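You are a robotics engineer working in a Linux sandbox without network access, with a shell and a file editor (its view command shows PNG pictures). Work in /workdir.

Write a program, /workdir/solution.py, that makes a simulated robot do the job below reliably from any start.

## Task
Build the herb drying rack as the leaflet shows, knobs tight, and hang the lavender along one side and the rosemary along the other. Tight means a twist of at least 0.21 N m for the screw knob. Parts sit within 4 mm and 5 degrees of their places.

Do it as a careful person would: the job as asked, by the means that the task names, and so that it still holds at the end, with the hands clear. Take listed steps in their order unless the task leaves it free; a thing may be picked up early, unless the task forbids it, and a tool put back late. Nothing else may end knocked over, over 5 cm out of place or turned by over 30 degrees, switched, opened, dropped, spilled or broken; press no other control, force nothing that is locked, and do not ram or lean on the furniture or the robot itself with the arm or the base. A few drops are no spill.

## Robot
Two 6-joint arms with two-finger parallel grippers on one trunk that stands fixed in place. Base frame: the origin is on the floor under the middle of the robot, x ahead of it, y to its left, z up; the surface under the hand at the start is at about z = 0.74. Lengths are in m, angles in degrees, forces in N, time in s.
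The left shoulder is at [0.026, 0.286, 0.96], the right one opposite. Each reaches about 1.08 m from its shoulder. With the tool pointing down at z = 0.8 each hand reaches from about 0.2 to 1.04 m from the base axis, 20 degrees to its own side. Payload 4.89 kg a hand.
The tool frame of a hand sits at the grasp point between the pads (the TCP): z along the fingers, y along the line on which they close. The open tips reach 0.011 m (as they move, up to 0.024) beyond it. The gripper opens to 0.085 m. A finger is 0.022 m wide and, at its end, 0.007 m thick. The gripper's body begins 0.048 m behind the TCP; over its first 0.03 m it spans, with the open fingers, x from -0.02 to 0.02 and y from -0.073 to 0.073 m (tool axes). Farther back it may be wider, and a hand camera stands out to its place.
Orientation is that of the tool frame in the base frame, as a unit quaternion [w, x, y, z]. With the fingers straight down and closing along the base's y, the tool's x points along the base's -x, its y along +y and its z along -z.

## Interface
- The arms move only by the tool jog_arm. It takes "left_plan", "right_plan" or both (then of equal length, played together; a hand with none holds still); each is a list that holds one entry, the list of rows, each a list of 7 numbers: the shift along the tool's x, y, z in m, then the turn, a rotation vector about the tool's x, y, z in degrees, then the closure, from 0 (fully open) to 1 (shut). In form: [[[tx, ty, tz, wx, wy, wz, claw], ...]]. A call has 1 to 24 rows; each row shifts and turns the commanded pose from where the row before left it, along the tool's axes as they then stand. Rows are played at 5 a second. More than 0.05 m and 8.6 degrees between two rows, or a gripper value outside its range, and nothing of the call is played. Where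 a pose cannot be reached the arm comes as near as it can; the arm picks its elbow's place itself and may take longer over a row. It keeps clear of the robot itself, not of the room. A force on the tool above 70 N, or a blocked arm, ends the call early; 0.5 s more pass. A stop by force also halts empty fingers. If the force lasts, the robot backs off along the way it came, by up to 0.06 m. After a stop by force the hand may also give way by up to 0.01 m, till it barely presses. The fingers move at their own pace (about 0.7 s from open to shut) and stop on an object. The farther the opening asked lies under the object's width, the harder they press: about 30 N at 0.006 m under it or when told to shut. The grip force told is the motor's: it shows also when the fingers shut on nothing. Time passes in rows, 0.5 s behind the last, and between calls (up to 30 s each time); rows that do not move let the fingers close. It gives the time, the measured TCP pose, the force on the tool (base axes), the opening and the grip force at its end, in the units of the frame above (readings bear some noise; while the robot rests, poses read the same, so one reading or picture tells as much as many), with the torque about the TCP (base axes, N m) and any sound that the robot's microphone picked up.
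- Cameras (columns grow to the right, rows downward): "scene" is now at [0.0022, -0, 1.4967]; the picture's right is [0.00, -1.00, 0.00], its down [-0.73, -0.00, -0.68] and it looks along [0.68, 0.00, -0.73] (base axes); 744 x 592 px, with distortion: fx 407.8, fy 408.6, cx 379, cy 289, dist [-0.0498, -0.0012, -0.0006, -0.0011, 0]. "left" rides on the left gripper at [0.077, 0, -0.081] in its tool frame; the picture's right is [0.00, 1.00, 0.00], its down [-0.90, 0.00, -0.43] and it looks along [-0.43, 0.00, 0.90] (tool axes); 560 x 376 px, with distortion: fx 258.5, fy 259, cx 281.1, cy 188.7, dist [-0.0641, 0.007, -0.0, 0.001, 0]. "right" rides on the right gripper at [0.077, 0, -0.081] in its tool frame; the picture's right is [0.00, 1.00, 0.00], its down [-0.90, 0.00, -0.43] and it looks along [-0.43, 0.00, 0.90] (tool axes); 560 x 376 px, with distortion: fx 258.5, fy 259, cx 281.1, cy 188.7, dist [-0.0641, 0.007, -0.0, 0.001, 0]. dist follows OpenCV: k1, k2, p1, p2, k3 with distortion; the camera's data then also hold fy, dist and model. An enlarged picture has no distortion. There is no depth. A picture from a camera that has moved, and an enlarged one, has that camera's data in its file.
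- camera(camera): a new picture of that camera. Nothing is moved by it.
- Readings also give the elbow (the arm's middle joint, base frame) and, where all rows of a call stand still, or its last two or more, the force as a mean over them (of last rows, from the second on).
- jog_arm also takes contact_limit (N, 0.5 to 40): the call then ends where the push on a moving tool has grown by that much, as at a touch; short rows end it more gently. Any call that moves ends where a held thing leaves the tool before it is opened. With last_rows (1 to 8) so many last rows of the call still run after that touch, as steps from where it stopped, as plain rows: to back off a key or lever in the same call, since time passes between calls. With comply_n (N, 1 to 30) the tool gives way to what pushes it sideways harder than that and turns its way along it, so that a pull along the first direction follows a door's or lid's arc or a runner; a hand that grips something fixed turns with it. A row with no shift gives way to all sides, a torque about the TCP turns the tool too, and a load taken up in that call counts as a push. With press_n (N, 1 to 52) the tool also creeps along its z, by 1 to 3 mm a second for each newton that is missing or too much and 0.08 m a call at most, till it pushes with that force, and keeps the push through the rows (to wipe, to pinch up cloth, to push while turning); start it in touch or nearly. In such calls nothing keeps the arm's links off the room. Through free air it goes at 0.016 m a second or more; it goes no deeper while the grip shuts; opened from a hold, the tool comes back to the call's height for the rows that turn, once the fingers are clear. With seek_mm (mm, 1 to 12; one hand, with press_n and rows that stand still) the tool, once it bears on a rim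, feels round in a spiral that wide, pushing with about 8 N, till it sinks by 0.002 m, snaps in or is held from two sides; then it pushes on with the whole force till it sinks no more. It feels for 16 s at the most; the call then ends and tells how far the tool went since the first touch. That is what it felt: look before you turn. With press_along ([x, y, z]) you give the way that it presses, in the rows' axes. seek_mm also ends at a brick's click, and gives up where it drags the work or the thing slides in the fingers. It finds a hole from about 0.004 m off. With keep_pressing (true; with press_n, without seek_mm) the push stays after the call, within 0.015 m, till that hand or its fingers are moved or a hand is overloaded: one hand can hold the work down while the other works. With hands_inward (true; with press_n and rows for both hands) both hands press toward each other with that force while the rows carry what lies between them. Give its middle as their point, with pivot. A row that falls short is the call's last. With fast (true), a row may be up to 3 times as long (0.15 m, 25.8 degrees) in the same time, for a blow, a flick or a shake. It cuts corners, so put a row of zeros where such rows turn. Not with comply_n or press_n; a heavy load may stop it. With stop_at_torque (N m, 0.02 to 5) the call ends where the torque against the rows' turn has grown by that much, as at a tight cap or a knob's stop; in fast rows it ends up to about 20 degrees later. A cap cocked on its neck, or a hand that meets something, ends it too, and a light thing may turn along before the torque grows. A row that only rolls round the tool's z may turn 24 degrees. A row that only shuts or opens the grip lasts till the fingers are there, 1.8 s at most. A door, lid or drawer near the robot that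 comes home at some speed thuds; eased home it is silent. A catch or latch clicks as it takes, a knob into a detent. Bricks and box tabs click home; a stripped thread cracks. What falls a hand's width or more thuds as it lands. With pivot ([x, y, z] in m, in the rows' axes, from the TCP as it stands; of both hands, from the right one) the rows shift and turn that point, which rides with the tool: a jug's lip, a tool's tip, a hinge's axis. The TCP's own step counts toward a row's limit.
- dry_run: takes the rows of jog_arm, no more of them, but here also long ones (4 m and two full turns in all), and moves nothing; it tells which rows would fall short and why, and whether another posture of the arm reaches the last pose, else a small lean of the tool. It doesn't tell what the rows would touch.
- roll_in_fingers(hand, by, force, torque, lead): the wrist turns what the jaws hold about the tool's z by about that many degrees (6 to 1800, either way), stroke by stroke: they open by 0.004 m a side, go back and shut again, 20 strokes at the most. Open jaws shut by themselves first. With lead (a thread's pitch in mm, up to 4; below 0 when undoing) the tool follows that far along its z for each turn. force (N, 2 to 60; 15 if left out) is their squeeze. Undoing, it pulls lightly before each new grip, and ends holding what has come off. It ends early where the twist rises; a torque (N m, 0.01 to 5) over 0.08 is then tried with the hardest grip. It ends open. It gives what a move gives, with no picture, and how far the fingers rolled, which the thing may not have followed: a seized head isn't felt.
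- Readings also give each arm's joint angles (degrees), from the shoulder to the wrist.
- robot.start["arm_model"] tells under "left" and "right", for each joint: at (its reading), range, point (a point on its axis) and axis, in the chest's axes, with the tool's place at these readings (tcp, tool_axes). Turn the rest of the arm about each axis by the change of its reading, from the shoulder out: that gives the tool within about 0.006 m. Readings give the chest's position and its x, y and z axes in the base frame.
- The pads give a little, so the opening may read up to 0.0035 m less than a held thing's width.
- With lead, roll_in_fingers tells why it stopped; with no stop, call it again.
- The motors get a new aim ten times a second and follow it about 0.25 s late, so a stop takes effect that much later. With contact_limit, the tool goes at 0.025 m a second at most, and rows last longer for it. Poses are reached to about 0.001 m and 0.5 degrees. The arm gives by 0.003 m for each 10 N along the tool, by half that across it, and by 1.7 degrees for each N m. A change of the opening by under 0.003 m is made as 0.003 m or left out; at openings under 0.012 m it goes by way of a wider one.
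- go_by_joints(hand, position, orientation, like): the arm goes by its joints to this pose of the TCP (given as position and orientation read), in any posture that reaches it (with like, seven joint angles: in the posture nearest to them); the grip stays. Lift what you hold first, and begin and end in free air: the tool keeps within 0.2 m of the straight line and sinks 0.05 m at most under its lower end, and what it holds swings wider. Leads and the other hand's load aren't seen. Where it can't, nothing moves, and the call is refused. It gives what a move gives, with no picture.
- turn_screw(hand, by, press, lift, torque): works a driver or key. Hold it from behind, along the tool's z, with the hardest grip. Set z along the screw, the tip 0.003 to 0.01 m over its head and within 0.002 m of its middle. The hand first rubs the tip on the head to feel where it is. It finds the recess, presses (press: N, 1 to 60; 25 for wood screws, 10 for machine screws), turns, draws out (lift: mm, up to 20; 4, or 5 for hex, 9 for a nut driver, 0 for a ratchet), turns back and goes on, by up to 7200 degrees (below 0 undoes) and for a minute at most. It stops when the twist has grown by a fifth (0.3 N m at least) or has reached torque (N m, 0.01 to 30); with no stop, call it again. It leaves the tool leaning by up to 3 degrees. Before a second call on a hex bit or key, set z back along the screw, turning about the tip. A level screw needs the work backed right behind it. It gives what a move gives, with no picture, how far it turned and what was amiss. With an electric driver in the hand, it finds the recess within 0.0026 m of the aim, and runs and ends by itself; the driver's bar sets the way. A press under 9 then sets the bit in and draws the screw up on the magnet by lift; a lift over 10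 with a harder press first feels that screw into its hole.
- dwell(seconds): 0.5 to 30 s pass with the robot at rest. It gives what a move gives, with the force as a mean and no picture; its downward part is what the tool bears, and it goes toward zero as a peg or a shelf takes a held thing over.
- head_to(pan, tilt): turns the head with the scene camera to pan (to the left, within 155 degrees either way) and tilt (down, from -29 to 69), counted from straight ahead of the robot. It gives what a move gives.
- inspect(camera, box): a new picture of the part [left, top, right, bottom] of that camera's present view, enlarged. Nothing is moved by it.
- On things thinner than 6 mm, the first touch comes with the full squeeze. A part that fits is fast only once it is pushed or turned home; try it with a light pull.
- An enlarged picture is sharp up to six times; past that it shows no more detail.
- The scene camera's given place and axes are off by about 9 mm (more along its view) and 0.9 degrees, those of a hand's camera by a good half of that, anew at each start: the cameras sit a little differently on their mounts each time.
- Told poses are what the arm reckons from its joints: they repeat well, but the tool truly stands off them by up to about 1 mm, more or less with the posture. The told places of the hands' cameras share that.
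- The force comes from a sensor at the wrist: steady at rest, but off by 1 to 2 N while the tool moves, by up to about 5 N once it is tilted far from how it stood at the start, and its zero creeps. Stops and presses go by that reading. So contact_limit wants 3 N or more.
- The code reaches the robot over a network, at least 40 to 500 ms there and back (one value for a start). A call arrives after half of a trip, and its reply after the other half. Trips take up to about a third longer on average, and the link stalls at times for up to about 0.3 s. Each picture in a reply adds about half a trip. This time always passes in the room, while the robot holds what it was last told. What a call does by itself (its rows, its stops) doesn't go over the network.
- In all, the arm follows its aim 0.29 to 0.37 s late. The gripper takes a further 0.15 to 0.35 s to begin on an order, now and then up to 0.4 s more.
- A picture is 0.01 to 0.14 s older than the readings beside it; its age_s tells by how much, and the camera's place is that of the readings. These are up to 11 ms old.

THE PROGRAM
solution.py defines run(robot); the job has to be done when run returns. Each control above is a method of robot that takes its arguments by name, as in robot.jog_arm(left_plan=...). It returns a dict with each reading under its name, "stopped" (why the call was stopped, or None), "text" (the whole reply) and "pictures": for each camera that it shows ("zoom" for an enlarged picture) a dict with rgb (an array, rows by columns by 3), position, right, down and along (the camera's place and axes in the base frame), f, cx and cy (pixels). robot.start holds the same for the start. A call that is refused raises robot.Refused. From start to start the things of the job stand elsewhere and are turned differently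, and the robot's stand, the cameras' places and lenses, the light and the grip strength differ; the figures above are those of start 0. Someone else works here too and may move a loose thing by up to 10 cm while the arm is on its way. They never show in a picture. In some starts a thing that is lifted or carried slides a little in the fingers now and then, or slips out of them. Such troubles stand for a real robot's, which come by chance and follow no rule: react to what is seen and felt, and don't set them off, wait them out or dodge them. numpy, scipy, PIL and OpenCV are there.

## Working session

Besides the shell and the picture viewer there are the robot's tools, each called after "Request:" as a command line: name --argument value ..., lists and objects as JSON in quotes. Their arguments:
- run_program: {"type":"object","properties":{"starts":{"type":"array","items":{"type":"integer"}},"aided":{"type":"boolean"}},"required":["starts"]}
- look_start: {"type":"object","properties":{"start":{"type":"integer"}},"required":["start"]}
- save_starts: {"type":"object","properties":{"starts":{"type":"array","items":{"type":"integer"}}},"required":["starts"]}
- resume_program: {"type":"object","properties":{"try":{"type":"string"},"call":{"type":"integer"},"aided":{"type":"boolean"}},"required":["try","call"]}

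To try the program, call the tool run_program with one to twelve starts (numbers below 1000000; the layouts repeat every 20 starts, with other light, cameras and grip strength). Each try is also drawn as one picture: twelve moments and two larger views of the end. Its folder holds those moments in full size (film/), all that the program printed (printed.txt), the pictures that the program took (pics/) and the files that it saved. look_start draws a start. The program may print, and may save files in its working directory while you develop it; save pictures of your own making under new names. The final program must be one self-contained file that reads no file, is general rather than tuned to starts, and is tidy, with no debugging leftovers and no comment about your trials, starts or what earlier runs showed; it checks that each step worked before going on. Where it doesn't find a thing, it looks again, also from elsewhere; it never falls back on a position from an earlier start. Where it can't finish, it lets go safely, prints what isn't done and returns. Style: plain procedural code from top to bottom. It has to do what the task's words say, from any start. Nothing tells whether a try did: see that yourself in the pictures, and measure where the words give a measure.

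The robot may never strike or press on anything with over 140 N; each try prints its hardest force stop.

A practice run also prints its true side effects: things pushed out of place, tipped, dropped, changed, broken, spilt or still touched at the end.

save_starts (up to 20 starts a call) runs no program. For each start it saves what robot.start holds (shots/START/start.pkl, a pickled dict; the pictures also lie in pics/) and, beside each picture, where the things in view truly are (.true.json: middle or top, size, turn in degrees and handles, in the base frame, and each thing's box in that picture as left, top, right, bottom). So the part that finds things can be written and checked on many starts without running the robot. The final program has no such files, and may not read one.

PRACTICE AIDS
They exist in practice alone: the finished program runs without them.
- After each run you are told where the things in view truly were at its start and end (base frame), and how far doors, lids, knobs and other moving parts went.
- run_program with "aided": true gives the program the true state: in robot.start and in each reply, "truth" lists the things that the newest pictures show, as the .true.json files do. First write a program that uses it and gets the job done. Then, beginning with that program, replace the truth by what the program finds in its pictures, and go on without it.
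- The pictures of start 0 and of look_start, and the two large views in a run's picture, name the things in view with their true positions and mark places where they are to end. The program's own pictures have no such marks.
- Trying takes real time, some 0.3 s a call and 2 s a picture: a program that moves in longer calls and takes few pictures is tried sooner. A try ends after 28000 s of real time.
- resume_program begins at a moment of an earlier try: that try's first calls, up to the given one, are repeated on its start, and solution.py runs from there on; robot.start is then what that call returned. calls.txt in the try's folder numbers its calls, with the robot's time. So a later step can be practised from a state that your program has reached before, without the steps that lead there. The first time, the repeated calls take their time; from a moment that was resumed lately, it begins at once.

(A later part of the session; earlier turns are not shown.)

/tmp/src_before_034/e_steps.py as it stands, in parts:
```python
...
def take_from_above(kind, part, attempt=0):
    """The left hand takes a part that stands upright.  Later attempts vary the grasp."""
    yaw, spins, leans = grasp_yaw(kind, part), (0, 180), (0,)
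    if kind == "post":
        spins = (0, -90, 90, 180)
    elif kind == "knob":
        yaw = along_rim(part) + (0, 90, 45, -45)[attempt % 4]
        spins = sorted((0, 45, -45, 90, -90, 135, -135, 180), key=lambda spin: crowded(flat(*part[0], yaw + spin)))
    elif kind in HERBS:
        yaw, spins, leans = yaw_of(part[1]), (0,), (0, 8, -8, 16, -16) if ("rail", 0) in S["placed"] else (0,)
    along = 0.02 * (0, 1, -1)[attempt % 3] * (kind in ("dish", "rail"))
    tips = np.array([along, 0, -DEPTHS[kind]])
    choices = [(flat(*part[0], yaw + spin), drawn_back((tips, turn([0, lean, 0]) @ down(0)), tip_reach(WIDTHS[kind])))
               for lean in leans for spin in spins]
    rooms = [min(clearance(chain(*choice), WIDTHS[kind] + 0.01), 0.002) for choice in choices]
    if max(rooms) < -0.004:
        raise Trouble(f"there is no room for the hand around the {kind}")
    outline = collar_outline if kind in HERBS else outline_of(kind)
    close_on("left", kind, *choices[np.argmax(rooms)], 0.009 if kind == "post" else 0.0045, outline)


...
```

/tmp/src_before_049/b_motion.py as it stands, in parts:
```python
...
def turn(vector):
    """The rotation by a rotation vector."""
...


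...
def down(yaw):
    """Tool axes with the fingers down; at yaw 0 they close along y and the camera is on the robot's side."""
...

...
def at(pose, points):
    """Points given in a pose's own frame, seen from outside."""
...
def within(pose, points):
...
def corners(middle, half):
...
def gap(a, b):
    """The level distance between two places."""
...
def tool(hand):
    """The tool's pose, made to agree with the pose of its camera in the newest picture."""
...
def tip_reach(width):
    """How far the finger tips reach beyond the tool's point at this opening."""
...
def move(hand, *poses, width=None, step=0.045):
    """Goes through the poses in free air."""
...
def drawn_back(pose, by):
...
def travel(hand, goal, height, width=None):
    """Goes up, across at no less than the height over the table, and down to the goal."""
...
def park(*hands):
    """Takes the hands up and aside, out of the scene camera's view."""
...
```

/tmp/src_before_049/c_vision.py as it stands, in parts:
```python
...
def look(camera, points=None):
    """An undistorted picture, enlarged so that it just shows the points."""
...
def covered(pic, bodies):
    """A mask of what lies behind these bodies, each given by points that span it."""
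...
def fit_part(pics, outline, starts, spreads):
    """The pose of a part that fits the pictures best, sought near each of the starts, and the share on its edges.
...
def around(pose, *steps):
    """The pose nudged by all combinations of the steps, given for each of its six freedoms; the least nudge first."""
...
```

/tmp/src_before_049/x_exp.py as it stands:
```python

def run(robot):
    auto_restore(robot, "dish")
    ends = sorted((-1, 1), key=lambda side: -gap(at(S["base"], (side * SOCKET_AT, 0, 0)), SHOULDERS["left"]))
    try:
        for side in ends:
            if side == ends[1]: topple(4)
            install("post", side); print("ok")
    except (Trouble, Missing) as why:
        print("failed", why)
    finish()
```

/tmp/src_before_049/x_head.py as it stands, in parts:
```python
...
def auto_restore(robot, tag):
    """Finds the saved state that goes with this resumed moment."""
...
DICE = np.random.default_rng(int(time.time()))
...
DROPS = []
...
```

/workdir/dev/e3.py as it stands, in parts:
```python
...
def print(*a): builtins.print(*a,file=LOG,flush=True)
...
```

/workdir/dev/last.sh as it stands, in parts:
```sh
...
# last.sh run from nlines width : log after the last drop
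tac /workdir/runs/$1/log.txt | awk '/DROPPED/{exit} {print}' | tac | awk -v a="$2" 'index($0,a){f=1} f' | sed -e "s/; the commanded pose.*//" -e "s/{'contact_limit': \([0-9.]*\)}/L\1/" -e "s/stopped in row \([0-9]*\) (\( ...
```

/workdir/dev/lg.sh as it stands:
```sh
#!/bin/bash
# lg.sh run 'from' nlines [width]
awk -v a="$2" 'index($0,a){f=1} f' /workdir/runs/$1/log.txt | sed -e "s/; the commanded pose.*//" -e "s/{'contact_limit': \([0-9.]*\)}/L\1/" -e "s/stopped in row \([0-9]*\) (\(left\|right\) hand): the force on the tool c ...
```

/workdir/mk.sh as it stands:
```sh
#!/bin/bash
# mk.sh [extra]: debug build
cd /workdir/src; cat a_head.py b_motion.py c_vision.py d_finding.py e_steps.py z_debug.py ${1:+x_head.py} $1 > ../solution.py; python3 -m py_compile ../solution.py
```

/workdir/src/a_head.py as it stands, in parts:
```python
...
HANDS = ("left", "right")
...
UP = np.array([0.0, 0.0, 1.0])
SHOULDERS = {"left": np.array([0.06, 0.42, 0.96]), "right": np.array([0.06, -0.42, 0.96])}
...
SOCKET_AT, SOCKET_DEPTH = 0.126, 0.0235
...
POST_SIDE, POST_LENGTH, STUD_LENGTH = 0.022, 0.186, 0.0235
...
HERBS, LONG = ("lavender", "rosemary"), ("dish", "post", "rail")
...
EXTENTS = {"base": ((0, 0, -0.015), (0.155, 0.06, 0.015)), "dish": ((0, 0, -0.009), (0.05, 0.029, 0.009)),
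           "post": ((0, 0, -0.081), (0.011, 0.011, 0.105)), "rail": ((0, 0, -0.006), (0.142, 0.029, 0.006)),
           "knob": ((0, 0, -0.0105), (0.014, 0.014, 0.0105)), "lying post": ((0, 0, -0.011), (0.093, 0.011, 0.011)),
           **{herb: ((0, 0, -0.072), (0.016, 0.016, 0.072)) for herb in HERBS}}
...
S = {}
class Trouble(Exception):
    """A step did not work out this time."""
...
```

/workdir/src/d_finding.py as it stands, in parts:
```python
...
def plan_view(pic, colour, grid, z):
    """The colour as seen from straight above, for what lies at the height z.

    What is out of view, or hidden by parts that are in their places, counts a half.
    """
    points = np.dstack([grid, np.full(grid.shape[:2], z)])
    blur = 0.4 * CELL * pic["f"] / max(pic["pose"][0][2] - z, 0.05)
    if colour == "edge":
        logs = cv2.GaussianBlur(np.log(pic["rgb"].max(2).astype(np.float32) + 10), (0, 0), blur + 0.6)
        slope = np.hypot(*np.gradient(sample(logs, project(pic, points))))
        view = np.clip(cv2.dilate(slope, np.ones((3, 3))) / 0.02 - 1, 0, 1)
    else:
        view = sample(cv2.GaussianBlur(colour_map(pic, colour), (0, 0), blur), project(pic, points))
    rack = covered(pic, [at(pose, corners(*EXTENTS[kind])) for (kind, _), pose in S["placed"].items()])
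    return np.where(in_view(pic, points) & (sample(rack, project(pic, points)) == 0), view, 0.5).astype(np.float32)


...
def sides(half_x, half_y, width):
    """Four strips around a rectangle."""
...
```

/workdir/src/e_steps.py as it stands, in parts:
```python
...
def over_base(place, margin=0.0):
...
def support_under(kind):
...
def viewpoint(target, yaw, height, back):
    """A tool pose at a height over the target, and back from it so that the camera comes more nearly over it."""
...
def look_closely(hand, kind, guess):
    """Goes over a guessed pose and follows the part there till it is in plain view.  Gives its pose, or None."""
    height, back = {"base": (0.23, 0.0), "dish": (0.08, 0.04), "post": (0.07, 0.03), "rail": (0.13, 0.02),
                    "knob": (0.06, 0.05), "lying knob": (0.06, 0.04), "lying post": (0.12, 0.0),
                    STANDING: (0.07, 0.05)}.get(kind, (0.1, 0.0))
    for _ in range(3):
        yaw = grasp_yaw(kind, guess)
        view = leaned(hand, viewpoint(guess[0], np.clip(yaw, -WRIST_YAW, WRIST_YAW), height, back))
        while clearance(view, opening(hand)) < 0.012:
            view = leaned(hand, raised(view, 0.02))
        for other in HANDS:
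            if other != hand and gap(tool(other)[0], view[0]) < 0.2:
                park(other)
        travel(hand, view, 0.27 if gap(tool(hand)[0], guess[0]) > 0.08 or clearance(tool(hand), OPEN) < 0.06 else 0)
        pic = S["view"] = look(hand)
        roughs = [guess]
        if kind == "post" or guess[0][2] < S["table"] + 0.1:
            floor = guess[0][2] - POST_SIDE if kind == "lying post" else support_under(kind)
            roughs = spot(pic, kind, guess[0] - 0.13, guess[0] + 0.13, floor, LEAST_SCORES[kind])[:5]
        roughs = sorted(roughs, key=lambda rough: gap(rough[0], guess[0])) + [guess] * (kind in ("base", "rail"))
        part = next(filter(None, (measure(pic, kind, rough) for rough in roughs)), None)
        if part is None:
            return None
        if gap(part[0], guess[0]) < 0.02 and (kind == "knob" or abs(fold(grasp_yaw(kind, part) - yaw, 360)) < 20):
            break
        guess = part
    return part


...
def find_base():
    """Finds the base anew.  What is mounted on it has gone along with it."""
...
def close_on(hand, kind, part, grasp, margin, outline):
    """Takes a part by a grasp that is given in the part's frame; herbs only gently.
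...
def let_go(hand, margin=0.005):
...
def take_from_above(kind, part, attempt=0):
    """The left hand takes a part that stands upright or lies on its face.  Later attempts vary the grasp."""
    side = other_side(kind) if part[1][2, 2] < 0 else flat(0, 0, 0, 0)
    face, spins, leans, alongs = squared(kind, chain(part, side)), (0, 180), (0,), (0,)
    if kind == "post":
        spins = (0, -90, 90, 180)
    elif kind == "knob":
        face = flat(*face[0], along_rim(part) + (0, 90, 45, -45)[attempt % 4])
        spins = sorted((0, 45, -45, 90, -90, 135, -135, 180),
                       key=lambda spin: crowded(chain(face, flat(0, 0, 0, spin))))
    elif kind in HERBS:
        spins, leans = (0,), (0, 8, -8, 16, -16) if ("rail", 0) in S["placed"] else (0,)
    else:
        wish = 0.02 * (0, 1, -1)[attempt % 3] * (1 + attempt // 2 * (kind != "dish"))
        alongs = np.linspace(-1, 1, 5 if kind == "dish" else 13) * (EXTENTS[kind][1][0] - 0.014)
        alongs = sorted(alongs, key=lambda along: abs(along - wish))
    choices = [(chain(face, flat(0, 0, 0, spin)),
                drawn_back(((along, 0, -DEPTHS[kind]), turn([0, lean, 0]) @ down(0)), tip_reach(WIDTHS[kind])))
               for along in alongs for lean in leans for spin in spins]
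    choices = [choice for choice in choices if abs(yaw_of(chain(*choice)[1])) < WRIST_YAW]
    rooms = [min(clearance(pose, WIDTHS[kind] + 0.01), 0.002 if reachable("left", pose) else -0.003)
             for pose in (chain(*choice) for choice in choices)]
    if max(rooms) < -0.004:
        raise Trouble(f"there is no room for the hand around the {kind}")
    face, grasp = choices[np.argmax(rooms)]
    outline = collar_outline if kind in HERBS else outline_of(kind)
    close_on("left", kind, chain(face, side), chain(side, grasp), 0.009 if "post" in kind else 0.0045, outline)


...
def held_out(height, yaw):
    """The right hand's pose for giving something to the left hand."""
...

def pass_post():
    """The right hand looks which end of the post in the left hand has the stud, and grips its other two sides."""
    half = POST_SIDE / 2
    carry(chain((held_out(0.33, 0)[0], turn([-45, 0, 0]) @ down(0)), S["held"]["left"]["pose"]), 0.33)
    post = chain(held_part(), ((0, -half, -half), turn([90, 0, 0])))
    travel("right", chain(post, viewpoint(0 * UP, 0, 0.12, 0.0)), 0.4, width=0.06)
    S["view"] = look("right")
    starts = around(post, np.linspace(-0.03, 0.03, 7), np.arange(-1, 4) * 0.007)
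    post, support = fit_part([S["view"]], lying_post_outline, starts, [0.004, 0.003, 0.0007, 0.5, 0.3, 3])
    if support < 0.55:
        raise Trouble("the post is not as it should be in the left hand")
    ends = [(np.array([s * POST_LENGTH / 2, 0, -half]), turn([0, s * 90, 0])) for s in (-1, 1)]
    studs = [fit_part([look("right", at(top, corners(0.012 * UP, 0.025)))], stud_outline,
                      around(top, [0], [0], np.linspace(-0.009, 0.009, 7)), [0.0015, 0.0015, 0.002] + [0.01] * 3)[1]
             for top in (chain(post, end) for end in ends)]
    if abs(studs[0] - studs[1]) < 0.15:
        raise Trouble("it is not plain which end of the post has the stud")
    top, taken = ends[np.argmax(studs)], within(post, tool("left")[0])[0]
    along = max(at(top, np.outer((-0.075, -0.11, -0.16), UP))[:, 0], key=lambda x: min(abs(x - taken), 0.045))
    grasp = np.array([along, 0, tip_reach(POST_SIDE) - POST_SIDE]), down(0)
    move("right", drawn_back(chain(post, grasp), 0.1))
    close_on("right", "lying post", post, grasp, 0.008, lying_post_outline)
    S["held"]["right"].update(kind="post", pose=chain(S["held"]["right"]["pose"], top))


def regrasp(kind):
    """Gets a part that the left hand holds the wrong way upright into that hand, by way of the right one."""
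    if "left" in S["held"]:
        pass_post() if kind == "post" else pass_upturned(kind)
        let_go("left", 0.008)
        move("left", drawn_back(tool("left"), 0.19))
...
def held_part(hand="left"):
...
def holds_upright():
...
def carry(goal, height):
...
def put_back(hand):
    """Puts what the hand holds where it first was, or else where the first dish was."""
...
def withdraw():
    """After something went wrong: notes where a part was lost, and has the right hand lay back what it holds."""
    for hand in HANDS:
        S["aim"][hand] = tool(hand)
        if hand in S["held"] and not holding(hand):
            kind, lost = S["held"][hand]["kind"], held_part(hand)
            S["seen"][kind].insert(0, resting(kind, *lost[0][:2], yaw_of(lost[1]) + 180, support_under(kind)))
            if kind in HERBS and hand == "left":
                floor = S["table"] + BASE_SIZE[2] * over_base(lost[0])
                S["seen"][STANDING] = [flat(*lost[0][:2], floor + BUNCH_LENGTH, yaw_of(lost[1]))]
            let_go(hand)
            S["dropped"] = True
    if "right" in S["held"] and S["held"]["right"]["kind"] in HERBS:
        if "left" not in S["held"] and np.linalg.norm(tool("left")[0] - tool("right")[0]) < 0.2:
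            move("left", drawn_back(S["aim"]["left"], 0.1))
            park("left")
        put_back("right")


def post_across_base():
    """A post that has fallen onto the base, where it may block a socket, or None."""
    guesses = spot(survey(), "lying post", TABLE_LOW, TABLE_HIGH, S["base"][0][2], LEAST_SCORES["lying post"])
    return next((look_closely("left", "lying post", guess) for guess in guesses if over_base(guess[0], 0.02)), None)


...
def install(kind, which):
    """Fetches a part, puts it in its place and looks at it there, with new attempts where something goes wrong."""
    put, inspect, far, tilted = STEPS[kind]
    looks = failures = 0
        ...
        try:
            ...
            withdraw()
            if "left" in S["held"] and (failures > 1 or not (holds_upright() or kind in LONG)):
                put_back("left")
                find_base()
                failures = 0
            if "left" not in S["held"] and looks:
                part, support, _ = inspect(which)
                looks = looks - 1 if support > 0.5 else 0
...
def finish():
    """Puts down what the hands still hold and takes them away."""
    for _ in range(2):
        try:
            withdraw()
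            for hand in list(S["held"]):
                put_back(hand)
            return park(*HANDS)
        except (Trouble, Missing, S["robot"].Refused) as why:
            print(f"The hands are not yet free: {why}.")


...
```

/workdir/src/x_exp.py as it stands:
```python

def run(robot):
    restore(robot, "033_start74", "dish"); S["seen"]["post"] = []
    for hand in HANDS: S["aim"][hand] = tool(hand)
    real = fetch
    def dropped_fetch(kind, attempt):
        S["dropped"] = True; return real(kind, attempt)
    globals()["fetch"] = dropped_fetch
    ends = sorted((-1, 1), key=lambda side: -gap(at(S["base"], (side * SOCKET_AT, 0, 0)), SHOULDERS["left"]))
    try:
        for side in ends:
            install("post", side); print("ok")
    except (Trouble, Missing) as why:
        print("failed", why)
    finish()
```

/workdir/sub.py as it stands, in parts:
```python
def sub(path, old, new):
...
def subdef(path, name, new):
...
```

```bash
cd /workdir; dev/lg.sh 054_start74 "== post" 26 190 | sed 's/T=\[[^]]*\]//'; python3 dev/ov.py /workdir/runs/054_start74 2 1 2 3 4
```

```text
== post 1 0 173.3
 t=177 l p=[ 400.2 501. 1147.9] z=[ 0. -0.2] yaw=-0.3 F=[-0.4, 0.3, -0.5]  w=68.0 g=0 
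 t=177 r p=[ 400.2 -499.6 1149.3] z=[ 0. -0.2] yaw=-0.0 F=[0.5, 0.2, -0.1]  w=39.9 g=0 
pic 1 scene f=490
spot lying post [[0.835, 0.725, 0.17, 84.0], [0.211, 0.753, 0.457, 87.0], [0.168, 0.683, 0.525, 165.0], [0.168, 0.593, 0.525, 162.0], [0.152, 0.755, 0.512, 87.0], [0.188, 0.73, 0.22, 84.0]]
 t=185 l p=[725.2 171.1 909.8] z=[-0.2 -0.2] yaw=-96.0 F=[-0.6, 0.7, 0.5]  w=68.0 g=0 
pic 2 left f=231
spot lying post [[0.869, 0.753, 0.185, 84.0], [0.158, 0.748, 0.135, 84.0], [0.149, 0.673, 0.107, 75.0], [0.131, 0.648, 0.062, 96.0], [0.129, 0.853, 0.04, 45.0], [0.1, 0.758, 0.235, 84.0]]
FIT [2] lying_post sup=0.59 m=5 at=[756.8 184.5 790.6] yaw=-96.3 d=[0. 4.3 0. ] [ 0. -0. -0.3] err=[ 1.8 17.5 -41.4] tilt=90
FIT [2] lying_post sup=0.84 m=8 at=[750. 174.6 788.3] yaw=-96.2 d=[10.6 -5.7 -2.4] [7.6 0.3 0.1] err=[ 5.7 6.9 -43. ] tilt=90
 t=188 l p=[750.5 174.8 908.2] z=[-0.1 -0.1] yaw=-96.0 F=[-1.1, 0.0, -0.1]  w=68.0 g=0 
pic 3 left f=231
spot lying post [[0.887, 0.755, 0.185, 84.0], [0.164, 0.75, 0.135, 84.0]]
FIT [3] lying_post sup=0.59 m=1 at=[758.6 192.9 799.8] yaw=-96.3 d=[-8.7 2.7 11.5] [ 0. 0. -0.3] err=[ 3.6 26. -32.2] tilt=90
FIT [3] lying_post sup=0.75 m=5 at=[761.2 216. 801.9] yaw=-96.2 d=[-23.2 0. 2.1] [ 0.1 -7.5 0.1] err=[ 5.1 38.5 -29.4] tilt=90
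 t=191 l p=[760.7 216.7 921.1] z=[-0.1 -0.1] yaw=-96.0 F=[-1.0, -0.3, 0.5]  w=68.0 g=0 
pic 4 left f=231
spot lying post [[0.78, 0.759, 0.201, 84.0], [0.174, 0.754, 0.151, 84.0], [0.115, 0.871, 0.086, 72.0], [0.107, 0.696, 0.189, 90.0]]
FIT [4] lying_post sup=0.52 m=1 at=[761. 202.3 803.5] yaw=-96.3 d=[-1.5 2.2 1.5] [ 0. -0.1 -0.3] err=[ 6. 35.2 -28.5] tilt=90
FIT [4] lying_post sup=0.61 m=3 at=[759.5 182.1 828.7] yaw=-96.4 d=[20.3 0.7 25.3] [-2.8 -1.7 -0.1] err=[ 0.2 13. -3.1] tilt=90
 t=198 l p=[ 400.2 500. 1148.7] z=[0.2 0.1] yaw=0.2 F=[-0.4, 0.1, 0.3]  w=68.0 g=0 
 t=198 r p=[ 400.3 -499.6 1148.2] z=[ 0. -0.1] yaw=-0.0 F=[-0.1, -0.3, -0.3]  w=39.9 g=0 
pic 5 scene f=490
spot post [[0.119, 0.665, -0.568, 0.0]]
 t=200 r p=[ 400.2 -499.6 1148.2] z=[ 0. -0.1] yaw=-0.0 F=[-0.1, -0.1, 0.0]  w=39.9 g=0 
 t=204 l p=[ 718. 299.9 1068.7] z=[0.2 0. ] yaw=-90.1 F=[-0.6, 0.2, 0.6]  w=68.0 g=0 
```

View /tmp/a.png

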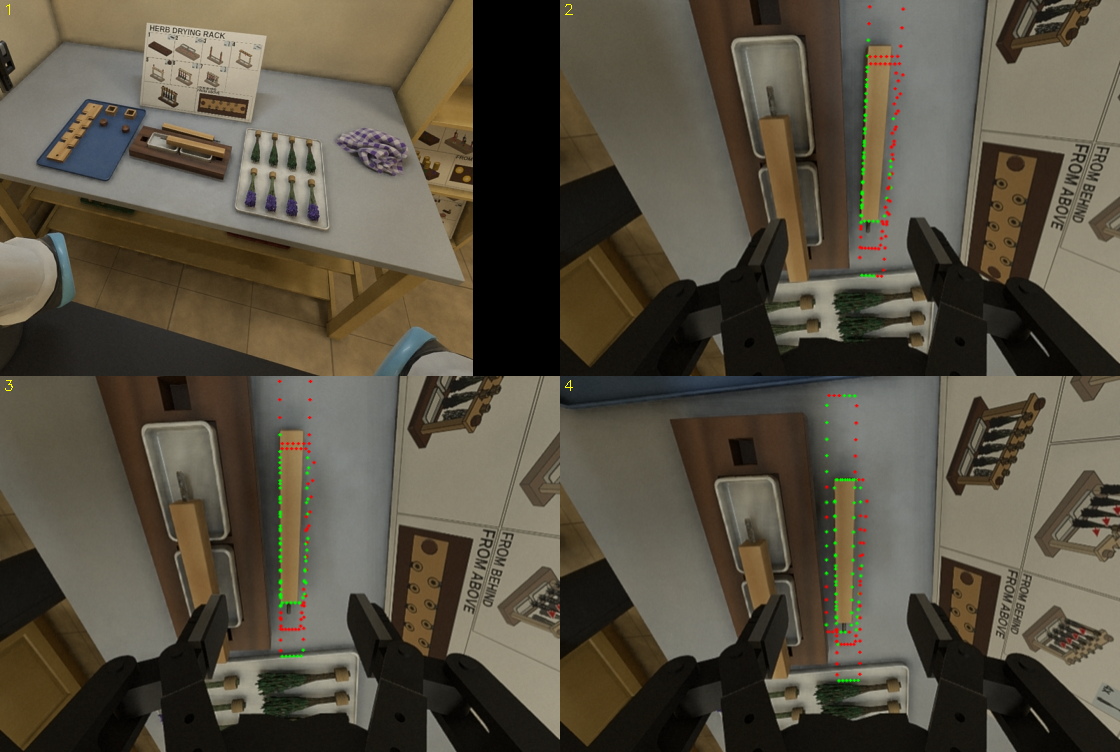

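```bash
cd /workdir; python3 - <<'E'
from sub import *
sub('d_finding.py','''    rack = covered(pic, [at(pose, corners(*EXTENTS[kind])) for (kind, _), pose in S["placed"].items()])
''','''    rack = covered(pic, [at(pose, corners(*EXTENTS[kind])) for (kind, _), pose in S["placed"].items()
                         if kind != "dish" or colour in ("pale", "edge")])
''')
sub('d_finding.py','''    What is out of view, or hidden by parts that are in their places, counts a half.
''','''    What is out of view, or hidden by parts that are in their places, counts a half.  Things may lie on the dishes.
''')
sub('e_steps.py','''            floor = guess[0][2] - POST_SIDE if kind == "lying post" else support_under(kind)
''','''            floor = S["base"][0][2] if kind == "lying post" and over_base(guess[0], -0.025) else support_under(kind)
''')
sub('e_steps.py','''    return next((look_closely("left", "lying post", guess) for guess in guesses if over_base(guess[0], 0.02)), None)
''','''    return next((look_closely("left", "lying post", guess) for guess in guesses if over_base(guess[0], -0.025)), None)
''')
E
./mk.sh x_exp.py; python3 dev/names.py
```

```text
unused ['auto_restore', 'hang', 'inspect_bunch', 'os', 'run', 'topple']
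long [1814, 1815, 1836, 1840, 1845, 1846, 1857, 1868, 1872, 1873, 1891]
```

Request:
resume_program --try "051_start74" --call 86 --aided true

```text
start 74: the program ran to its end; ended at 267 s after 61 calls; force stops 0; side effects: none; picture: runs/055_start74/film.png
truly, at the start (base frame, m): herb rack base middle [0.665, 0.181, 0.755], turned -94.0 degrees; rack post middle [0.797, 0.477, 0.848], turned -91.0 degrees; bud dish middle [0.559, 0.444, 0.753], turned -91.0 degrees; rack post middle [0.795, 0.402, 0.848], turned -91.0 degrees; bud dish middle [0.65, 0.433, 0.753], turned -91.0 degrees; slotted rail middle [0.674, 0.553, 0.75], turned -1.0 degrees; lavender bunch middle [0.582, -0.056, 0.756], turned -91.0 degrees; lavender bunch middle [0.582, -0.112, 0.756], turned -91.0 degrees; lavender bunch middle [0.582, -0.168, 0.756], turned -91.0 degrees; lavender bunch middle [0.582, -0.224, 0.756], turned -91.0 degrees; rosemary bunch middle [0.752, -0.056, 0.756], turned -91.0 degrees; rosemary bunch middle [0.752, -0.112, 0.756], turned -91.0 degrees; rosemary bunch middle [0.752, -0.168, 0.756], turned -91.0 degrees; rosemary bunch middle [0.752, -0.224, 0.756], turned -91.0 degrees; screw knob middle [0.729, 0.479, 0.754], turned 89.0 degrees; screw knob middle [0.718, 0.391, 0.754], turned 37.0 degrees
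truly, at the end (base frame, m): herb rack base middle [0.665, 0.181, 0.755], turned -94.0 degrees; rack post middle [0.755, 0.167, 0.751], turned 174.0 degrees; bud dish middle [0.661, 0.126, 0.774], turned -94.0 degrees; rack post middle [0.547, -0.184, 0.782], turned -179.0 degrees; bud dish middle [0.669, 0.235, 0.774], turned -94.0 degrees; slotted rail middle [0.674, 0.553, 0.75], turned -1.0 degrees; lavender bunch middle [0.581, -0.056, 0.756], turned -91.0 degrees; lavender bunch middle [0.581, -0.111, 0.756], turned -91.0 degrees; lavender bunch middle [0.581, -0.168, 0.756], turned -91.0 degrees; lavender bunch middle [0.58, -0.221, 0.756], turned -93.0 degrees; rosemary bunch middle [0.751, -0.056, 0.756], turned -91.0 degrees; rosemary bunch middle [0.751, -0.112, 0.756], turned -91.0 degrees; rosemary bunch middle [0.752, -0.168, 0.756], turned -91.0 degrees; rosemary bunch middle [0.752, -0.224, 0.756], turned -91.0 degrees; screw knob middle [0.729, 0.479, 0.754], turned 89.0 degrees; screw knob middle [0.718, 0.391, 0.754], turned 37.0 degrees
Trying again: the post is not as it should be in the right hand.
Trying again: the post is not as it should be in the right hand.
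Trying again: the post is not as it should be in the right hand.
Trying again: the post is not as it should be in the right hand.
Trying again: the post is not as it should be in the right hand.
Trying again: the post is not as it should be in the right hand.
Trying again: the post is not as it should be in the right hand.
Trying again: the post is not as it should be in the right hand.
Trying again: the post is not as it should be in the right hand.
Trying again: the post is not as it should be in the right hand.
Trying again: the post is not as it should be in the right hand.
Trying again: the post is not as it should be in the right hand.
failed a post could not be put in its place
```

```bash
cd /workdir; dev/lg.sh 055_start74 "== post" 48 170 | sed 's/T=\[[^]]*\]//' | grep -v "^ t="; python3 dev/ov.py /workdir/runs/055_start74 3 3 4 5 6 7 9
```

```text
== post 1 0 173.3
pic 1 scene f=490
spot lying post [[0.901, 0.725, 0.172, 84.0], [0.21, 0.753, 0.457, 87.0], [0.371, 0.67, 0.135, 87.0], [0.166, 0.59, 0.525, 159.0], [0.164, 0.683, 0.525, 162.0], [0.155, 0
pic 2 left f=231
spot lying post [[0.818, 0.663, 0.125, 87.0], [0.378, 0.748, 0.187, 84.0], [0.215, 0.658, 0.06, 81.0], [0.167, 0.74, 0.137, 81.0], [0.117, 0.65, 0.007, 84.0]]
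FIT [2] lying_post sup=0.86 m=18 at=[661.7 123.4 791.7] yaw=-93.9 d=[ 1.6 -0.7 1.1] [-0. -0. -0.9] err=[ -1.3 -21.6 -83.3] tilt=90
pic 3 left f=231
FIT [2, 3] lying_post sup=0.79 m=12 at=[661.9 126. 794.9] yaw=-93.9 d=[-2.6 -0. 3.2] [-0. 0. 0.] err=[ -1.1 -19. -80.1] tilt=90
pic 4 right f=231
FIT [4] lying_post sup=0.70 m=9 at=[ 531.6 -212.4 1071. ] yaw=0.1 d=[-30.8 9. -0.2] [-0. 0. 0.5] err=[-11.3 47.8 -50.4] tilt=90
pic 5 right f=785
FIT [5] stud sup=0.00 m=1 at=[ 438.6 -204.6 1063. ] yaw=0.1 d=[0. 0. 0.] [ 0. 0. -0.] err=[-23.4 -1.6 -0.8] tilt=90
pic 6 right f=1214
FIT [6] stud sup=0.45 m=0 at=[ 631.4 -203.5 1065.2] yaw=0.1 d=[-0.4 2. 6.8] [-0. -0. -0.] err=[ 7.4 -0.4 1. ] tilt=90
pic 7 right f=231
FIT [4, 7] lying_post sup=0.68 m=6 at=[ 528.4 -208.3 1067.4] yaw=-0.0 d=[-3.2 0.3 -5.4] [ 0. -0.3 -0.1] err=[-14.1 51.9 -54. ] tilt=90
pic 8 left f=294
FIT [8] post sup=0.47 m=-7 at=[ 545.7 -151.2 1115.6] yaw=0.5 d=[ 0.2 -4.9 -1.4] [-0.3 -1.6 0.3] err=[ 2. -2.8 -3.4] tilt=135
TROUBLE the post is not as it should be in the right hand
== post 1 1 216.3
pic 9 left f=293
FIT [9] post sup=0.41 m=-4 at=[ 544.8 -159.4 1106.6] yaw=0.3 d=[ -0.9 -3.7 -13.4] [-1. 1. 0.2] err=[ -2.6 -11.7 -11.7] tilt=135
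TROUBLE the post is not as it should be in the right hand
== post 1 2 219.1
pic 10 left f=291
FIT [10] post sup=0.46 m=-6 at=[ 544.3 -157.4 1108.3] yaw=-0.1 d=[ -1.9 -3.7 -10.6] [-1. 0.6 -0.1] err=[-2.5 -9.6 -9. ] tilt=135
TROUBLE the post is not as it should be in the right hand
== post 1 3 221.9
```

View /tmp/a.png

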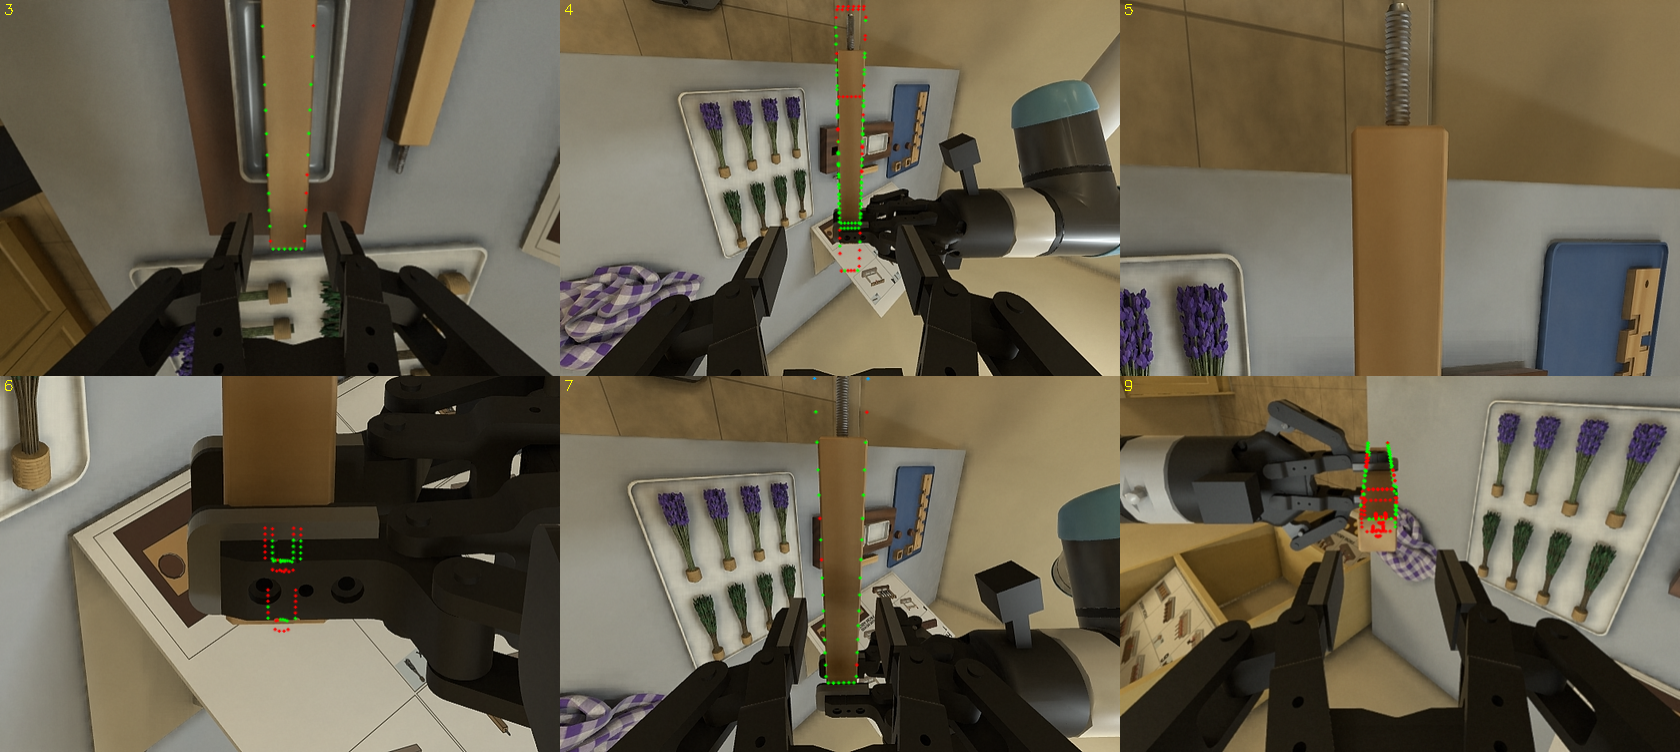

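```bash
cd /workdir; python3 - <<'E'
from sub import *
subdef('e_steps.py','pass_post','''
def pass_post():
    """The right hand looks which end of the post in the left hand has the stud, and grips its other two sides."""
    def look_past_fingers(points=None):
        pic = look("right", points)
        pic["held"] = covered(pic, [at(tool("left"), corners((0, 0, -0.01), (0.013, 0.025, 0.036)))])
        return pic

    half = POST_SIDE / 2
    carry(chain((held_out(0.33, 0)[0], turn([-45, 0, 0]) @ down(0)), S["held"]["left"]["pose"]), 0.33)
    post = chain(held_part(), ((0, -half, -half), turn([90, 0, 0])))
    travel("right", chain(post, viewpoint(0 * UP, 0, 0.13, 0.0)), 0.4, width=0.06)
    S["view"] = look_past_fingers()
    starts = around(post, np.linspace(-0.03, 0.03, 7), np.arange(-1, 4) * 0.007)
    post, support = fit_part([S["view"]], lying_post_outline, starts, [0.004, 0.003, 0.0007, 0.5, 0.3, 3])
    if support < 0.55:
        raise Trouble("the post is not as it should be in the left hand")
    ends = [(np.array([s * POST_LENGTH / 2, 0, -half]), turn([0, s * 90, 0])) for s in (-1, 1)]
    studs = [fit_part([look_past_fingers(at(top, corners(0.012 * UP, 0.025)))], stud_outline,
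                      around(top, [0], [0], np.linspace(-0.012, 0.012, 9)), [0.0015, 0.0015, 0.002] + [0.01] * 3)[1]
             for top in (chain(post, end) for end in ends)]
    if max(studs) < max(0.65, min(studs) + 0.15):
        raise Trouble("it is not plain which end of the post has the stud")
    top, taken = ends[np.argmax(studs)], within(post, tool("left")[0])[0]
    along = max(at(top, np.outer((-0.075, -0.11, -0.16), UP))[:, 0], key=lambda x: min(abs(x - taken), 0.045))
    grasp = np.array([along, 0, tip_reach(POST_SIDE) - POST_SIDE]), down(0)
    move("right", drawn_back(chain(post, grasp), 0.1))
    close_on("right", "lying post", post, grasp, 0.008, lying_post_outline)
    S["held"]["right"].update(kind="post", pose=chain(S["held"]["right"]["pose"], top))
''')
sub('e_steps.py','''            if "left" in S["held"] and (failures > 1 or not (holds_upright() or kind in LONG)):
                put_back("left")
                find_base()
                failures = 0
            if "left" not in S["held"] and looks:
''','''            if S["held"] and (failures > 1 or not (holds_upright() or kind in LONG)):
                empty_hands()
                find_base()
                failures = 0
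            if not S["held"] and looks:
''')
sub('e_steps.py','''            for hand in list(S["held"]):
                put_back(hand)
            return park(*HANDS)
        except''','''            return empty_hands()
        except''')
sub('e_steps.py','''def post_across_base():''','''def empty_hands():
    """Puts down what the hands hold and takes them away.  Where both hold the same part, the left one keeps it."""
    if len(S["held"]) > 1:
        let_go("right", 0.006)
        move("right", drawn_back(S["aim"]["right"], 0.12))
    for hand in HANDS:
        if hand not in S["held"] and np.linalg.norm(tool("left")[0] - tool("right")[0]) < 0.3:
            move(hand, drawn_back(S["aim"][hand], 0.08))
            park(hand)
    for hand in list(S["held"]):
        put_back(hand)
    park(*HANDS)


def post_across_base():''')
sub('e_steps.py','''    """Puts down what the hands still hold and takes them away."""
    for _ in range(2):''','''    for _ in range(2):''')
sub('e_steps.py','''        if "left" not in S["held"] and np.linalg.norm(tool("left")[0] - tool("right")[0]) < 0.2:
            move("left", drawn_back(S["aim"]["left"], 0.1))
            park("left")
        put_back("right")
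''','''        empty_hands()
''')
E
sed -n '/^def withdraw/,/^def post_across/p' src/e_steps.py; ./mk.sh x_exp.py
```

```text
def withdraw():
    """After something went wrong: notes where a part was lost, and has the right hand lay back what it holds."""
    for hand in HANDS:
        S["aim"][hand] = tool(hand)
        if hand in S["held"] and not holding(hand):
            kind, lost = S["held"][hand]["kind"], held_part(hand)
            S["seen"][kind].insert(0, resting(kind, *lost[0][:2], yaw_of(lost[1]) + 180, support_under(kind)))
            if kind in HERBS and hand == "left":
                floor = S["table"] + BASE_SIZE[2] * over_base(lost[0])
                S["seen"][STANDING] = [flat(*lost[0][:2], floor + BUNCH_LENGTH, yaw_of(lost[1]))]
            let_go(hand)
            S["dropped"] = True
    if "right" in S["held"] and S["held"]["right"]["kind"] in HERBS:
        empty_hands()


def empty_hands():
    """Puts down what the hands hold and takes them away.  Where both hold the same part, the left one keeps it."""
    if len(S["held"]) > 1:
        let_go("right", 0.006)
        move("right", drawn_back(S["aim"]["right"], 0.12))
    for hand in HANDS:
        if hand not in S["held"] and np.linalg.norm(tool("left")[0] - tool("right")[0]) < 0.3:
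            move(hand, drawn_back(S["aim"][hand], 0.08))
            park(hand)
    for hand in list(S["held"]):
        put_back(hand)
    park(*HANDS)


def post_across_base():
```

```bash
cd /workdir; python3 - <<'E'
from sub import *
sub('e_steps.py','''    """Puts down what the hands hold and takes them away.  Where both hold the same part, the left one keeps it."""
    if len(S["held"]) > 1:
        let_go("right", 0.006)
        move("right", drawn_back(S["aim"]["right"], 0.12))
''','''    """Puts down what a hand holds, with the other one out of its way, and takes both away."""
''')
E
./mk.sh x_exp.py
```

```text
(no output)
```

Request:
resume_program --try "051_start74" --call 86 --aided true

```text
start 74: the program ran to its end; ended at 952 s after 383 calls; force stops 0; side effects: none; picture: runs/056_start74/film.png
truly, at the start (base frame, m): herb rack base middle [0.665, 0.181, 0.755], turned -94.0 degrees; rack post middle [0.797, 0.477, 0.848], turned -91.0 degrees; bud dish middle [0.559, 0.444, 0.753], turned -91.0 degrees; rack post middle [0.795, 0.402, 0.848], turned -91.0 degrees; bud dish middle [0.65, 0.433, 0.753], turned -91.0 degrees; slotted rail middle [0.674, 0.553, 0.75], turned -1.0 degrees; lavender bunch middle [0.582, -0.056, 0.756], turned -91.0 degrees; lavender bunch middle [0.582, -0.112, 0.756], turned -91.0 degrees; lavender bunch middle [0.582, -0.168, 0.756], turned -91.0 degrees; lavender bunch middle [0.582, -0.224, 0.756], turned -91.0 degrees; rosemary bunch middle [0.752, -0.056, 0.756], turned -91.0 degrees; rosemary bunch middle [0.752, -0.112, 0.756], turned -91.0 degrees; rosemary bunch middle [0.752, -0.168, 0.756], turned -91.0 degrees; rosemary bunch middle [0.752, -0.224, 0.756], turned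 -91.0 degrees; screw knob middle [0.729, 0.479, 0.754], turned 89.0 degrees; screw knob middle [0.718, 0.391, 0.754], turned 37.0 degrees
truly, at the end (base frame, m): herb rack base middle [0.665, 0.181, 0.755], turned -94.0 degrees; rack post middle [0.673, 0.307, 0.851], turned 86.0 degrees; bud dish middle [0.661, 0.126, 0.774], turned -94.0 degrees; rack post middle [0.657, 0.055, 0.851], turned -4.0 degrees; bud dish middle [0.668, 0.235, 0.774], turned -94.0 degrees; slotted rail middle [0.674, 0.553, 0.75], turned -1.0 degrees; lavender bunch middle [0.582, -0.056, 0.756], turned -91.0 degrees; lavender bunch middle [0.582, -0.112, 0.756], turned -91.0 degrees; lavender bunch middle [0.582, -0.168, 0.756], turned -91.0 degrees; lavender bunch middle [0.582, -0.224, 0.756], turned -91.0 degrees; rosemary bunch middle [0.752, -0.056, 0.756], turned -91.0 degrees; rosemary bunch middle [0.752, -0.112, 0.756], turned -91.0 degrees; rosemary bunch middle [0.752, -0.168, 0.756], turned -91.0 degrees; rosemary bunch middle [0.752, -0.224, 0.756], turned -91.0 degrees; screw knob middle [0.729, 0.479, 0.754], turned 89.0 degrees; screw knob middle [0.718, 0.391, 0.754], turned 37.0 degrees
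ok
Trying again: the fingers met something on their way to the lying post.
Trying again: the fingers met something on their way to the lying post.
Trying again: the fingers met something on their way to the lying post.
Trying again: the fingers met something on their way to the lying post.
Trying again: the fingers met something on their way to the lying post.
Trying again: the fingers met something on their way to the lying post.
Trying again: the fingers met something on their way to the lying post.
ok
```

```bash
cd /workdir; awk '/== post -1/{f=1} f' runs/056_start74/log.txt | grep -B3 "TROUBLE" | grep -v "^pic" | sed -e "s/; the commanded pose.*//" -e 's/T=\[[^]]*\]//' -e 's/  */ /g' | cut -c1-125 | head -24;  awk '/== post -1 7/{f=1} f' runs/056_start74/log.txt | grep -A4 "FIT \[[0-9]*, [0-9]*\] lying" | sed -e 's/T=\[[^]]*\]//' -e 's/  */ /g' | cut -c1-125 | head -4
```

```text
FIT [24, 25] lying_post_outline sup=0.77 m=10 at=[756.3 177.3 755.4] yaw=83.8 d=[-0.1 0.1 0.3] [-0.5 -0.4 0.3] err=[ -1.2 8.8
 t=330 l p=[758.4 178.9 785.2] z=[-1.7 -1.1] yaw=83.7 F=[1.9, 0.5, 0.9] w=39.6 g=0 {'contact_limit': 4.0} ['stopped in row 3 
 t=331 l p=[757.3 178.3 788.8] z=[-2.6 -1.3] yaw=83.6 F=[-0.4, 0.2, 0.8] w=39.9 g=0 
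TROUBLE the fingers met something on their way to the lying post
--
FIT [41, 42] lying_post_outline sup=0.82 m=13 at=[756.4 177.6 755.7] yaw=83.7 d=[-0.3 0.1 0.7] [ 0. 1.2 -0.1] err=[ 1.2 8.9 -
 t=418 l p=[761.3 218.5 782.2] z=[ 0.2 -1.2] yaw=84.0 F=[1.9, 0.4, 0.1] w=39.6 g=0 {'contact_limit': 4.0} ['stopped in row 5 
 t=419 l p=[760.5 217. 789.6] z=[-0.2 -0.3] yaw=83.5 F=[0.2, 0.5, 0.3] w=39.9 g=0 
TROUBLE the fingers met something on their way to the lying post
--
FIT [55, 56] lying_post_outline sup=0.84 m=12 at=[756.1 174.4 754.2] yaw=-96.4 d=[ 3.1 0.1 -3.8] [0. 0.1 0.2] err=[ 1.1 7.6 -
 t=493 l p=[759.6 215.4 786.4] z=[0. 0.2] yaw=-96.4 F=[-0.4, 0.7, 1.4] w=39.9 g=0 {'contact_limit': 4.0} ['stopped in row 3 (
 t=494 l p=[760.8 215.6 791.6] z=[0.2 0.2] yaw=-96.4 F=[-0.6, 0.0, -0.2] w=39.9 g=0 
TROUBLE the fingers met something on their way to the lying post
--
FIT [69, 70] lying_post_outline sup=0.95 m=14 at=[756.5 178. 755.9] yaw=-96.2 d=[-0.5 0.1 -1.9] [-0. -1.8 0. ] err=[ 1.2 8.5 
 t=569 l p=[756.3 178.9 786.8] z=[-0.1 -1.5] yaw=-96.0 F=[-0.4, -0.1, 1.6] w=39.9 g=0 {'contact_limit': 4.0} ['stopped in row
 t=570 l p=[756.3 177.7 791.8] z=[ 0.2 -0.4] yaw=-96.6 F=[-0.6, 0.4, -0.1] w=39.9 g=0 
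TROUBLE the fingers met something on their way to the lying post
--
FIT [84, 85] lying_post_outline sup=0.79 m=12 at=[756.6 178. 755.6] yaw=83.6 d=[ 0.3 -0. -2.4] [0. 1.3 0.2] err=[ 1.4 9.1 -76
 t=652 l p=[763.6 244.7 775.9] z=[-0.2 -1.2] yaw=83.4 F=[0.8, 0.4, 0.0] w=39.9 g=0 {'contact_limit': 4.0} ['stopped in row 6 
 t=654 l p=[764.1 243. 792.8] z=[ 0.1 -0.1] yaw=83.4 F=[0.2, 0.0, 0.2] w=39.9 g=0 
TROUBLE the fingers met something on their way to the lying post
FIT [126, 127] lying_post_outline sup=0.77 m=12 at=[756.3 177.6 755.7] yaw=83.7 d=[ 0.3 0.3 -2.4] [0. 1.5 0.3] err=[ 1.1 8.5 
 t=894 l p=[765.6 257.6 762.8] z=[ 0.1 -1.4] yaw=83.8 F=[0.3, 0.0, 0.9] w=39.9 g=0 {'contact_limit': 4.0} ['stopped in row 7 
 t=895 l p=[765.5 257.5 764.3] z=[ 0.1 -1.4] yaw=83.8 F=[-1.3, 0.2, 3.3] w=21.9 g=43 
 t=900 l p=[ 628.7 -201. 1069.2] z=[ 0.3 -40.6] yaw=0.0 F=[-2.2, 2.0, -0.2] w=21.9 g=43 
```

```bash
cd /workdir; python3 - <<'E'
from sub import *
sub('e_steps.py','0.009 if "post" in kind else 0.0045, outline)','0.009 if kind == "post" else 0.0045, outline)')
E
cat > src/x_exp.py <<'E'

def run(robot):
    auto_restore(robot, "ready")
    ends = sorted((-1, 1), key=lambda side: -gap(at(S["base"], (side * SOCKET_AT, 0, 0)), SHOULDERS["left"]))
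    try:
        for side in ends:
            DROPS[:] = list(DICE.uniform(0.15, 1, 2))
            install("dish", side); print("ok")
    except (Trouble, Missing) as why:
        print("failed", why)
    finish()
E
./mk.sh x_exp.py
```

```text
(no output)
```

Request:
resume_program --try "049_start201" --call 9 --aided true

```text
start 201: the program ran to its end; ended at 342 s after 173 calls; force stops 1, the hardest at 70 N; side effects: none; picture: runs/057_start201/film.png
truly, at the start (base frame, m): herb rack base middle [0.618, 0.085, 0.755], turned -160.0 degrees; rack post middle [0.744, 0.424, 0.848], turned -89.0 degrees; bud dish middle [0.508, 0.382, 0.753], turned -89.0 degrees; rack post middle [0.745, 0.349, 0.848], turned -89.0 degrees; bud dish middle [0.598, 0.383, 0.753], turned -89.0 degrees; slotted rail middle [0.618, 0.495, 0.75], turned 1.0 degrees; lavender bunch middle [0.532, -0.151, 0.756], turned -94.0 degrees; lavender bunch middle [0.529, -0.207, 0.756], turned -94.0 degrees; lavender bunch middle [0.526, -0.263, 0.756], turned -94.0 degrees; lavender bunch middle [0.524, -0.319, 0.756], turned -94.0 degrees; rosemary bunch middle [0.701, -0.159, 0.756], turned -94.0 degrees; rosemary bunch middle [0.699, -0.215, 0.756], turned -94.0 degrees; rosemary bunch middle [0.696, -0.271, 0.756], turned -94.0 degrees; rosemary bunch middle [0.693, -0.327, 0.756], turned -94.0 degrees; screw knob middle [0.684, 0.43, 0.754], turned 37.0 degrees; screw knob middle [0.693, 0.36, 0.754], turned 26.0 degrees
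truly, at the end (base frame, m): herb rack base middle [0.618, 0.085, 0.755], turned -159.0 degrees; rack post middle [0.744, 0.424, 0.848], turned -89.0 degrees; bud dish middle [0.657, 0.142, 0.779], turned 19.0 degrees; rack post middle [0.745, 0.349, 0.848], turned -89.0 degrees; bud dish middle [0.507, 0.381, 0.753], turned -89.0 degrees; slotted rail middle [0.618, 0.495, 0.75], turned 1.0 degrees; lavender bunch middle [0.532, -0.151, 0.756], turned -94.0 degrees; lavender bunch middle [0.529, -0.207, 0.756], turned -94.0 degrees; lavender bunch middle [0.526, -0.263, 0.756], turned -94.0 degrees; lavender bunch middle [0.524, -0.319, 0.756], turned -94.0 degrees; rosemary bunch middle [0.701, -0.159, 0.756], turned -94.0 degrees; rosemary bunch middle [0.699, -0.215, 0.756], turned -94.0 degrees; rosemary bunch middle [0.696, -0.271, 0.756], turned -94.0 degrees; rosemary bunch middle [0.693, -0.327, 0.756], turned -94.0 degrees; screw knob middle [0.684, 0.43, 0.754], turned 37.0 degrees; screw knob middle [0.693, 0.36, 0.754], turned 26.0 degrees
drop 0.81 [([56, 156, -20], 6, 180), ([84, 285, -16], 71, 0)]
Trying again: dropped.
Trying again: the fingers did not shut on the dish.
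Trying again: the fingers met something on their way to the dish.
drop 0.75 [([55, 40, 10], -1, 180), ([84, 285, -16], 71, 0)]
Trying again: dropped.
Trying again: the fingers met something on their way to the dish.
Trying again: the fingers met something on their way to the dish.
Trying again: the dish does not go into its seat.
Trying again: the fingers met something on their way to the dish.
Trying again: the fingers met something on their way to the dish.
Trying again: the dish does not go into its seat.
Trying again: the dish does not go into its seat.
Trying again: the fingers met something on their way to the dish.
failed a dish could not be put in its place
```

Request:
resume_program --try "049_start203" --call 9 --aided true

```text
start 203: the program ran to its end; ended at 202 s after 120 calls; force stops 0; side effects: none; picture: runs/058_start203/film.png
truly, at the start (base frame, m): herb rack base middle [0.628, 0.193, 0.755], turned -88.0 degrees; rack post middle [0.743, 0.497, 0.848], turned -90.0 degrees; bud dish middle [0.506, 0.458, 0.753], turned -90.0 degrees; rack post middle [0.743, 0.422, 0.848], turned -90.0 degrees; bud dish middle [0.596, 0.458, 0.753], turned -90.0 degrees; slotted rail middle [0.618, 0.57, 0.75], turned 0.0 degrees; lavender bunch middle [0.531, -0.046, 0.756], turned -93.0 degrees; lavender bunch middle [0.529, -0.102, 0.756], turned -93.0 degrees; lavender bunch middle [0.528, -0.158, 0.756], turned -93.0 degrees; lavender bunch middle [0.526, -0.213, 0.756], turned -93.0 degrees; rosemary bunch middle [0.701, -0.051, 0.756], turned -93.0 degrees; rosemary bunch middle [0.699, -0.107, 0.756], turned -93.0 degrees; rosemary bunch middle [0.698, -0.163, 0.756], turned -93.0 degrees; rosemary bunch middle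 [0.696, -0.219, 0.756], turned -93.0 degrees; screw knob middle [0.689, 0.504, 0.754], turned 72.0 degrees; screw knob middle [0.675, 0.422, 0.754], turned 90.0 degrees
truly, at the end (base frame, m): herb rack base middle [0.628, 0.193, 0.755], turned -88.0 degrees; rack post middle [0.743, 0.497, 0.848], turned -90.0 degrees; bud dish middle [0.615, 0.184, 0.779], turned -87.0 degrees; rack post middle [0.743, 0.422, 0.848], turned -90.0 degrees; bud dish middle [0.627, 0.203, 0.797], turned -89.0 degrees; slotted rail middle [0.618, 0.57, 0.75], turned 0.0 degrees; lavender bunch middle [0.531, -0.046, 0.756], turned -93.0 degrees; lavender bunch middle [0.529, -0.102, 0.756], turned -93.0 degrees; lavender bunch middle [0.528, -0.158, 0.756], turned -93.0 degrees; lavender bunch middle [0.526, -0.214, 0.756], turned -93.0 degrees; rosemary bunch middle [0.701, -0.061, 0.756], turned -96.0 degrees; rosemary bunch middle [0.699, -0.105, 0.756], turned -86.0 degrees; rosemary bunch middle [0.698, -0.163, 0.756], turned -93.0 degrees; rosemary bunch middle [0.696, -0.219, 0.756], turned -93.0 degrees; screw knob middle [0.689, 0.504, 0.754], turned 72.0 degrees; screw knob middle [0.675, 0.422, 0.754], turned 90.0 degrees
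drop 0.80 [([9, -14, 10], 1, 0), ([-265, -24, -16], -2, 0)]
Trying again: dropped.
Trying again: the fingers met something on their way to the dish.
Trying again: the fingers met something on their way to the dish.
drop 0.73 [([9, -14, 10], 1, 0), ([-9, -1, 28], -1, 0)]
Trying again: dropped.
Trying again: the fingers met something on their way to the dish.
Trying again: the fingers met something on their way to the dish.
Trying again: the fingers did not shut on the dish.
Trying again: the dish is no longer where it was seen.
Trying again: the fingers did not shut on the dish.
Trying again: the fingers did not shut on the dish.
Trying again: the fingers met something on their way to the dish.
Trying again: the dish is no longer where it was seen.
failed a dish could not be put in its place
```

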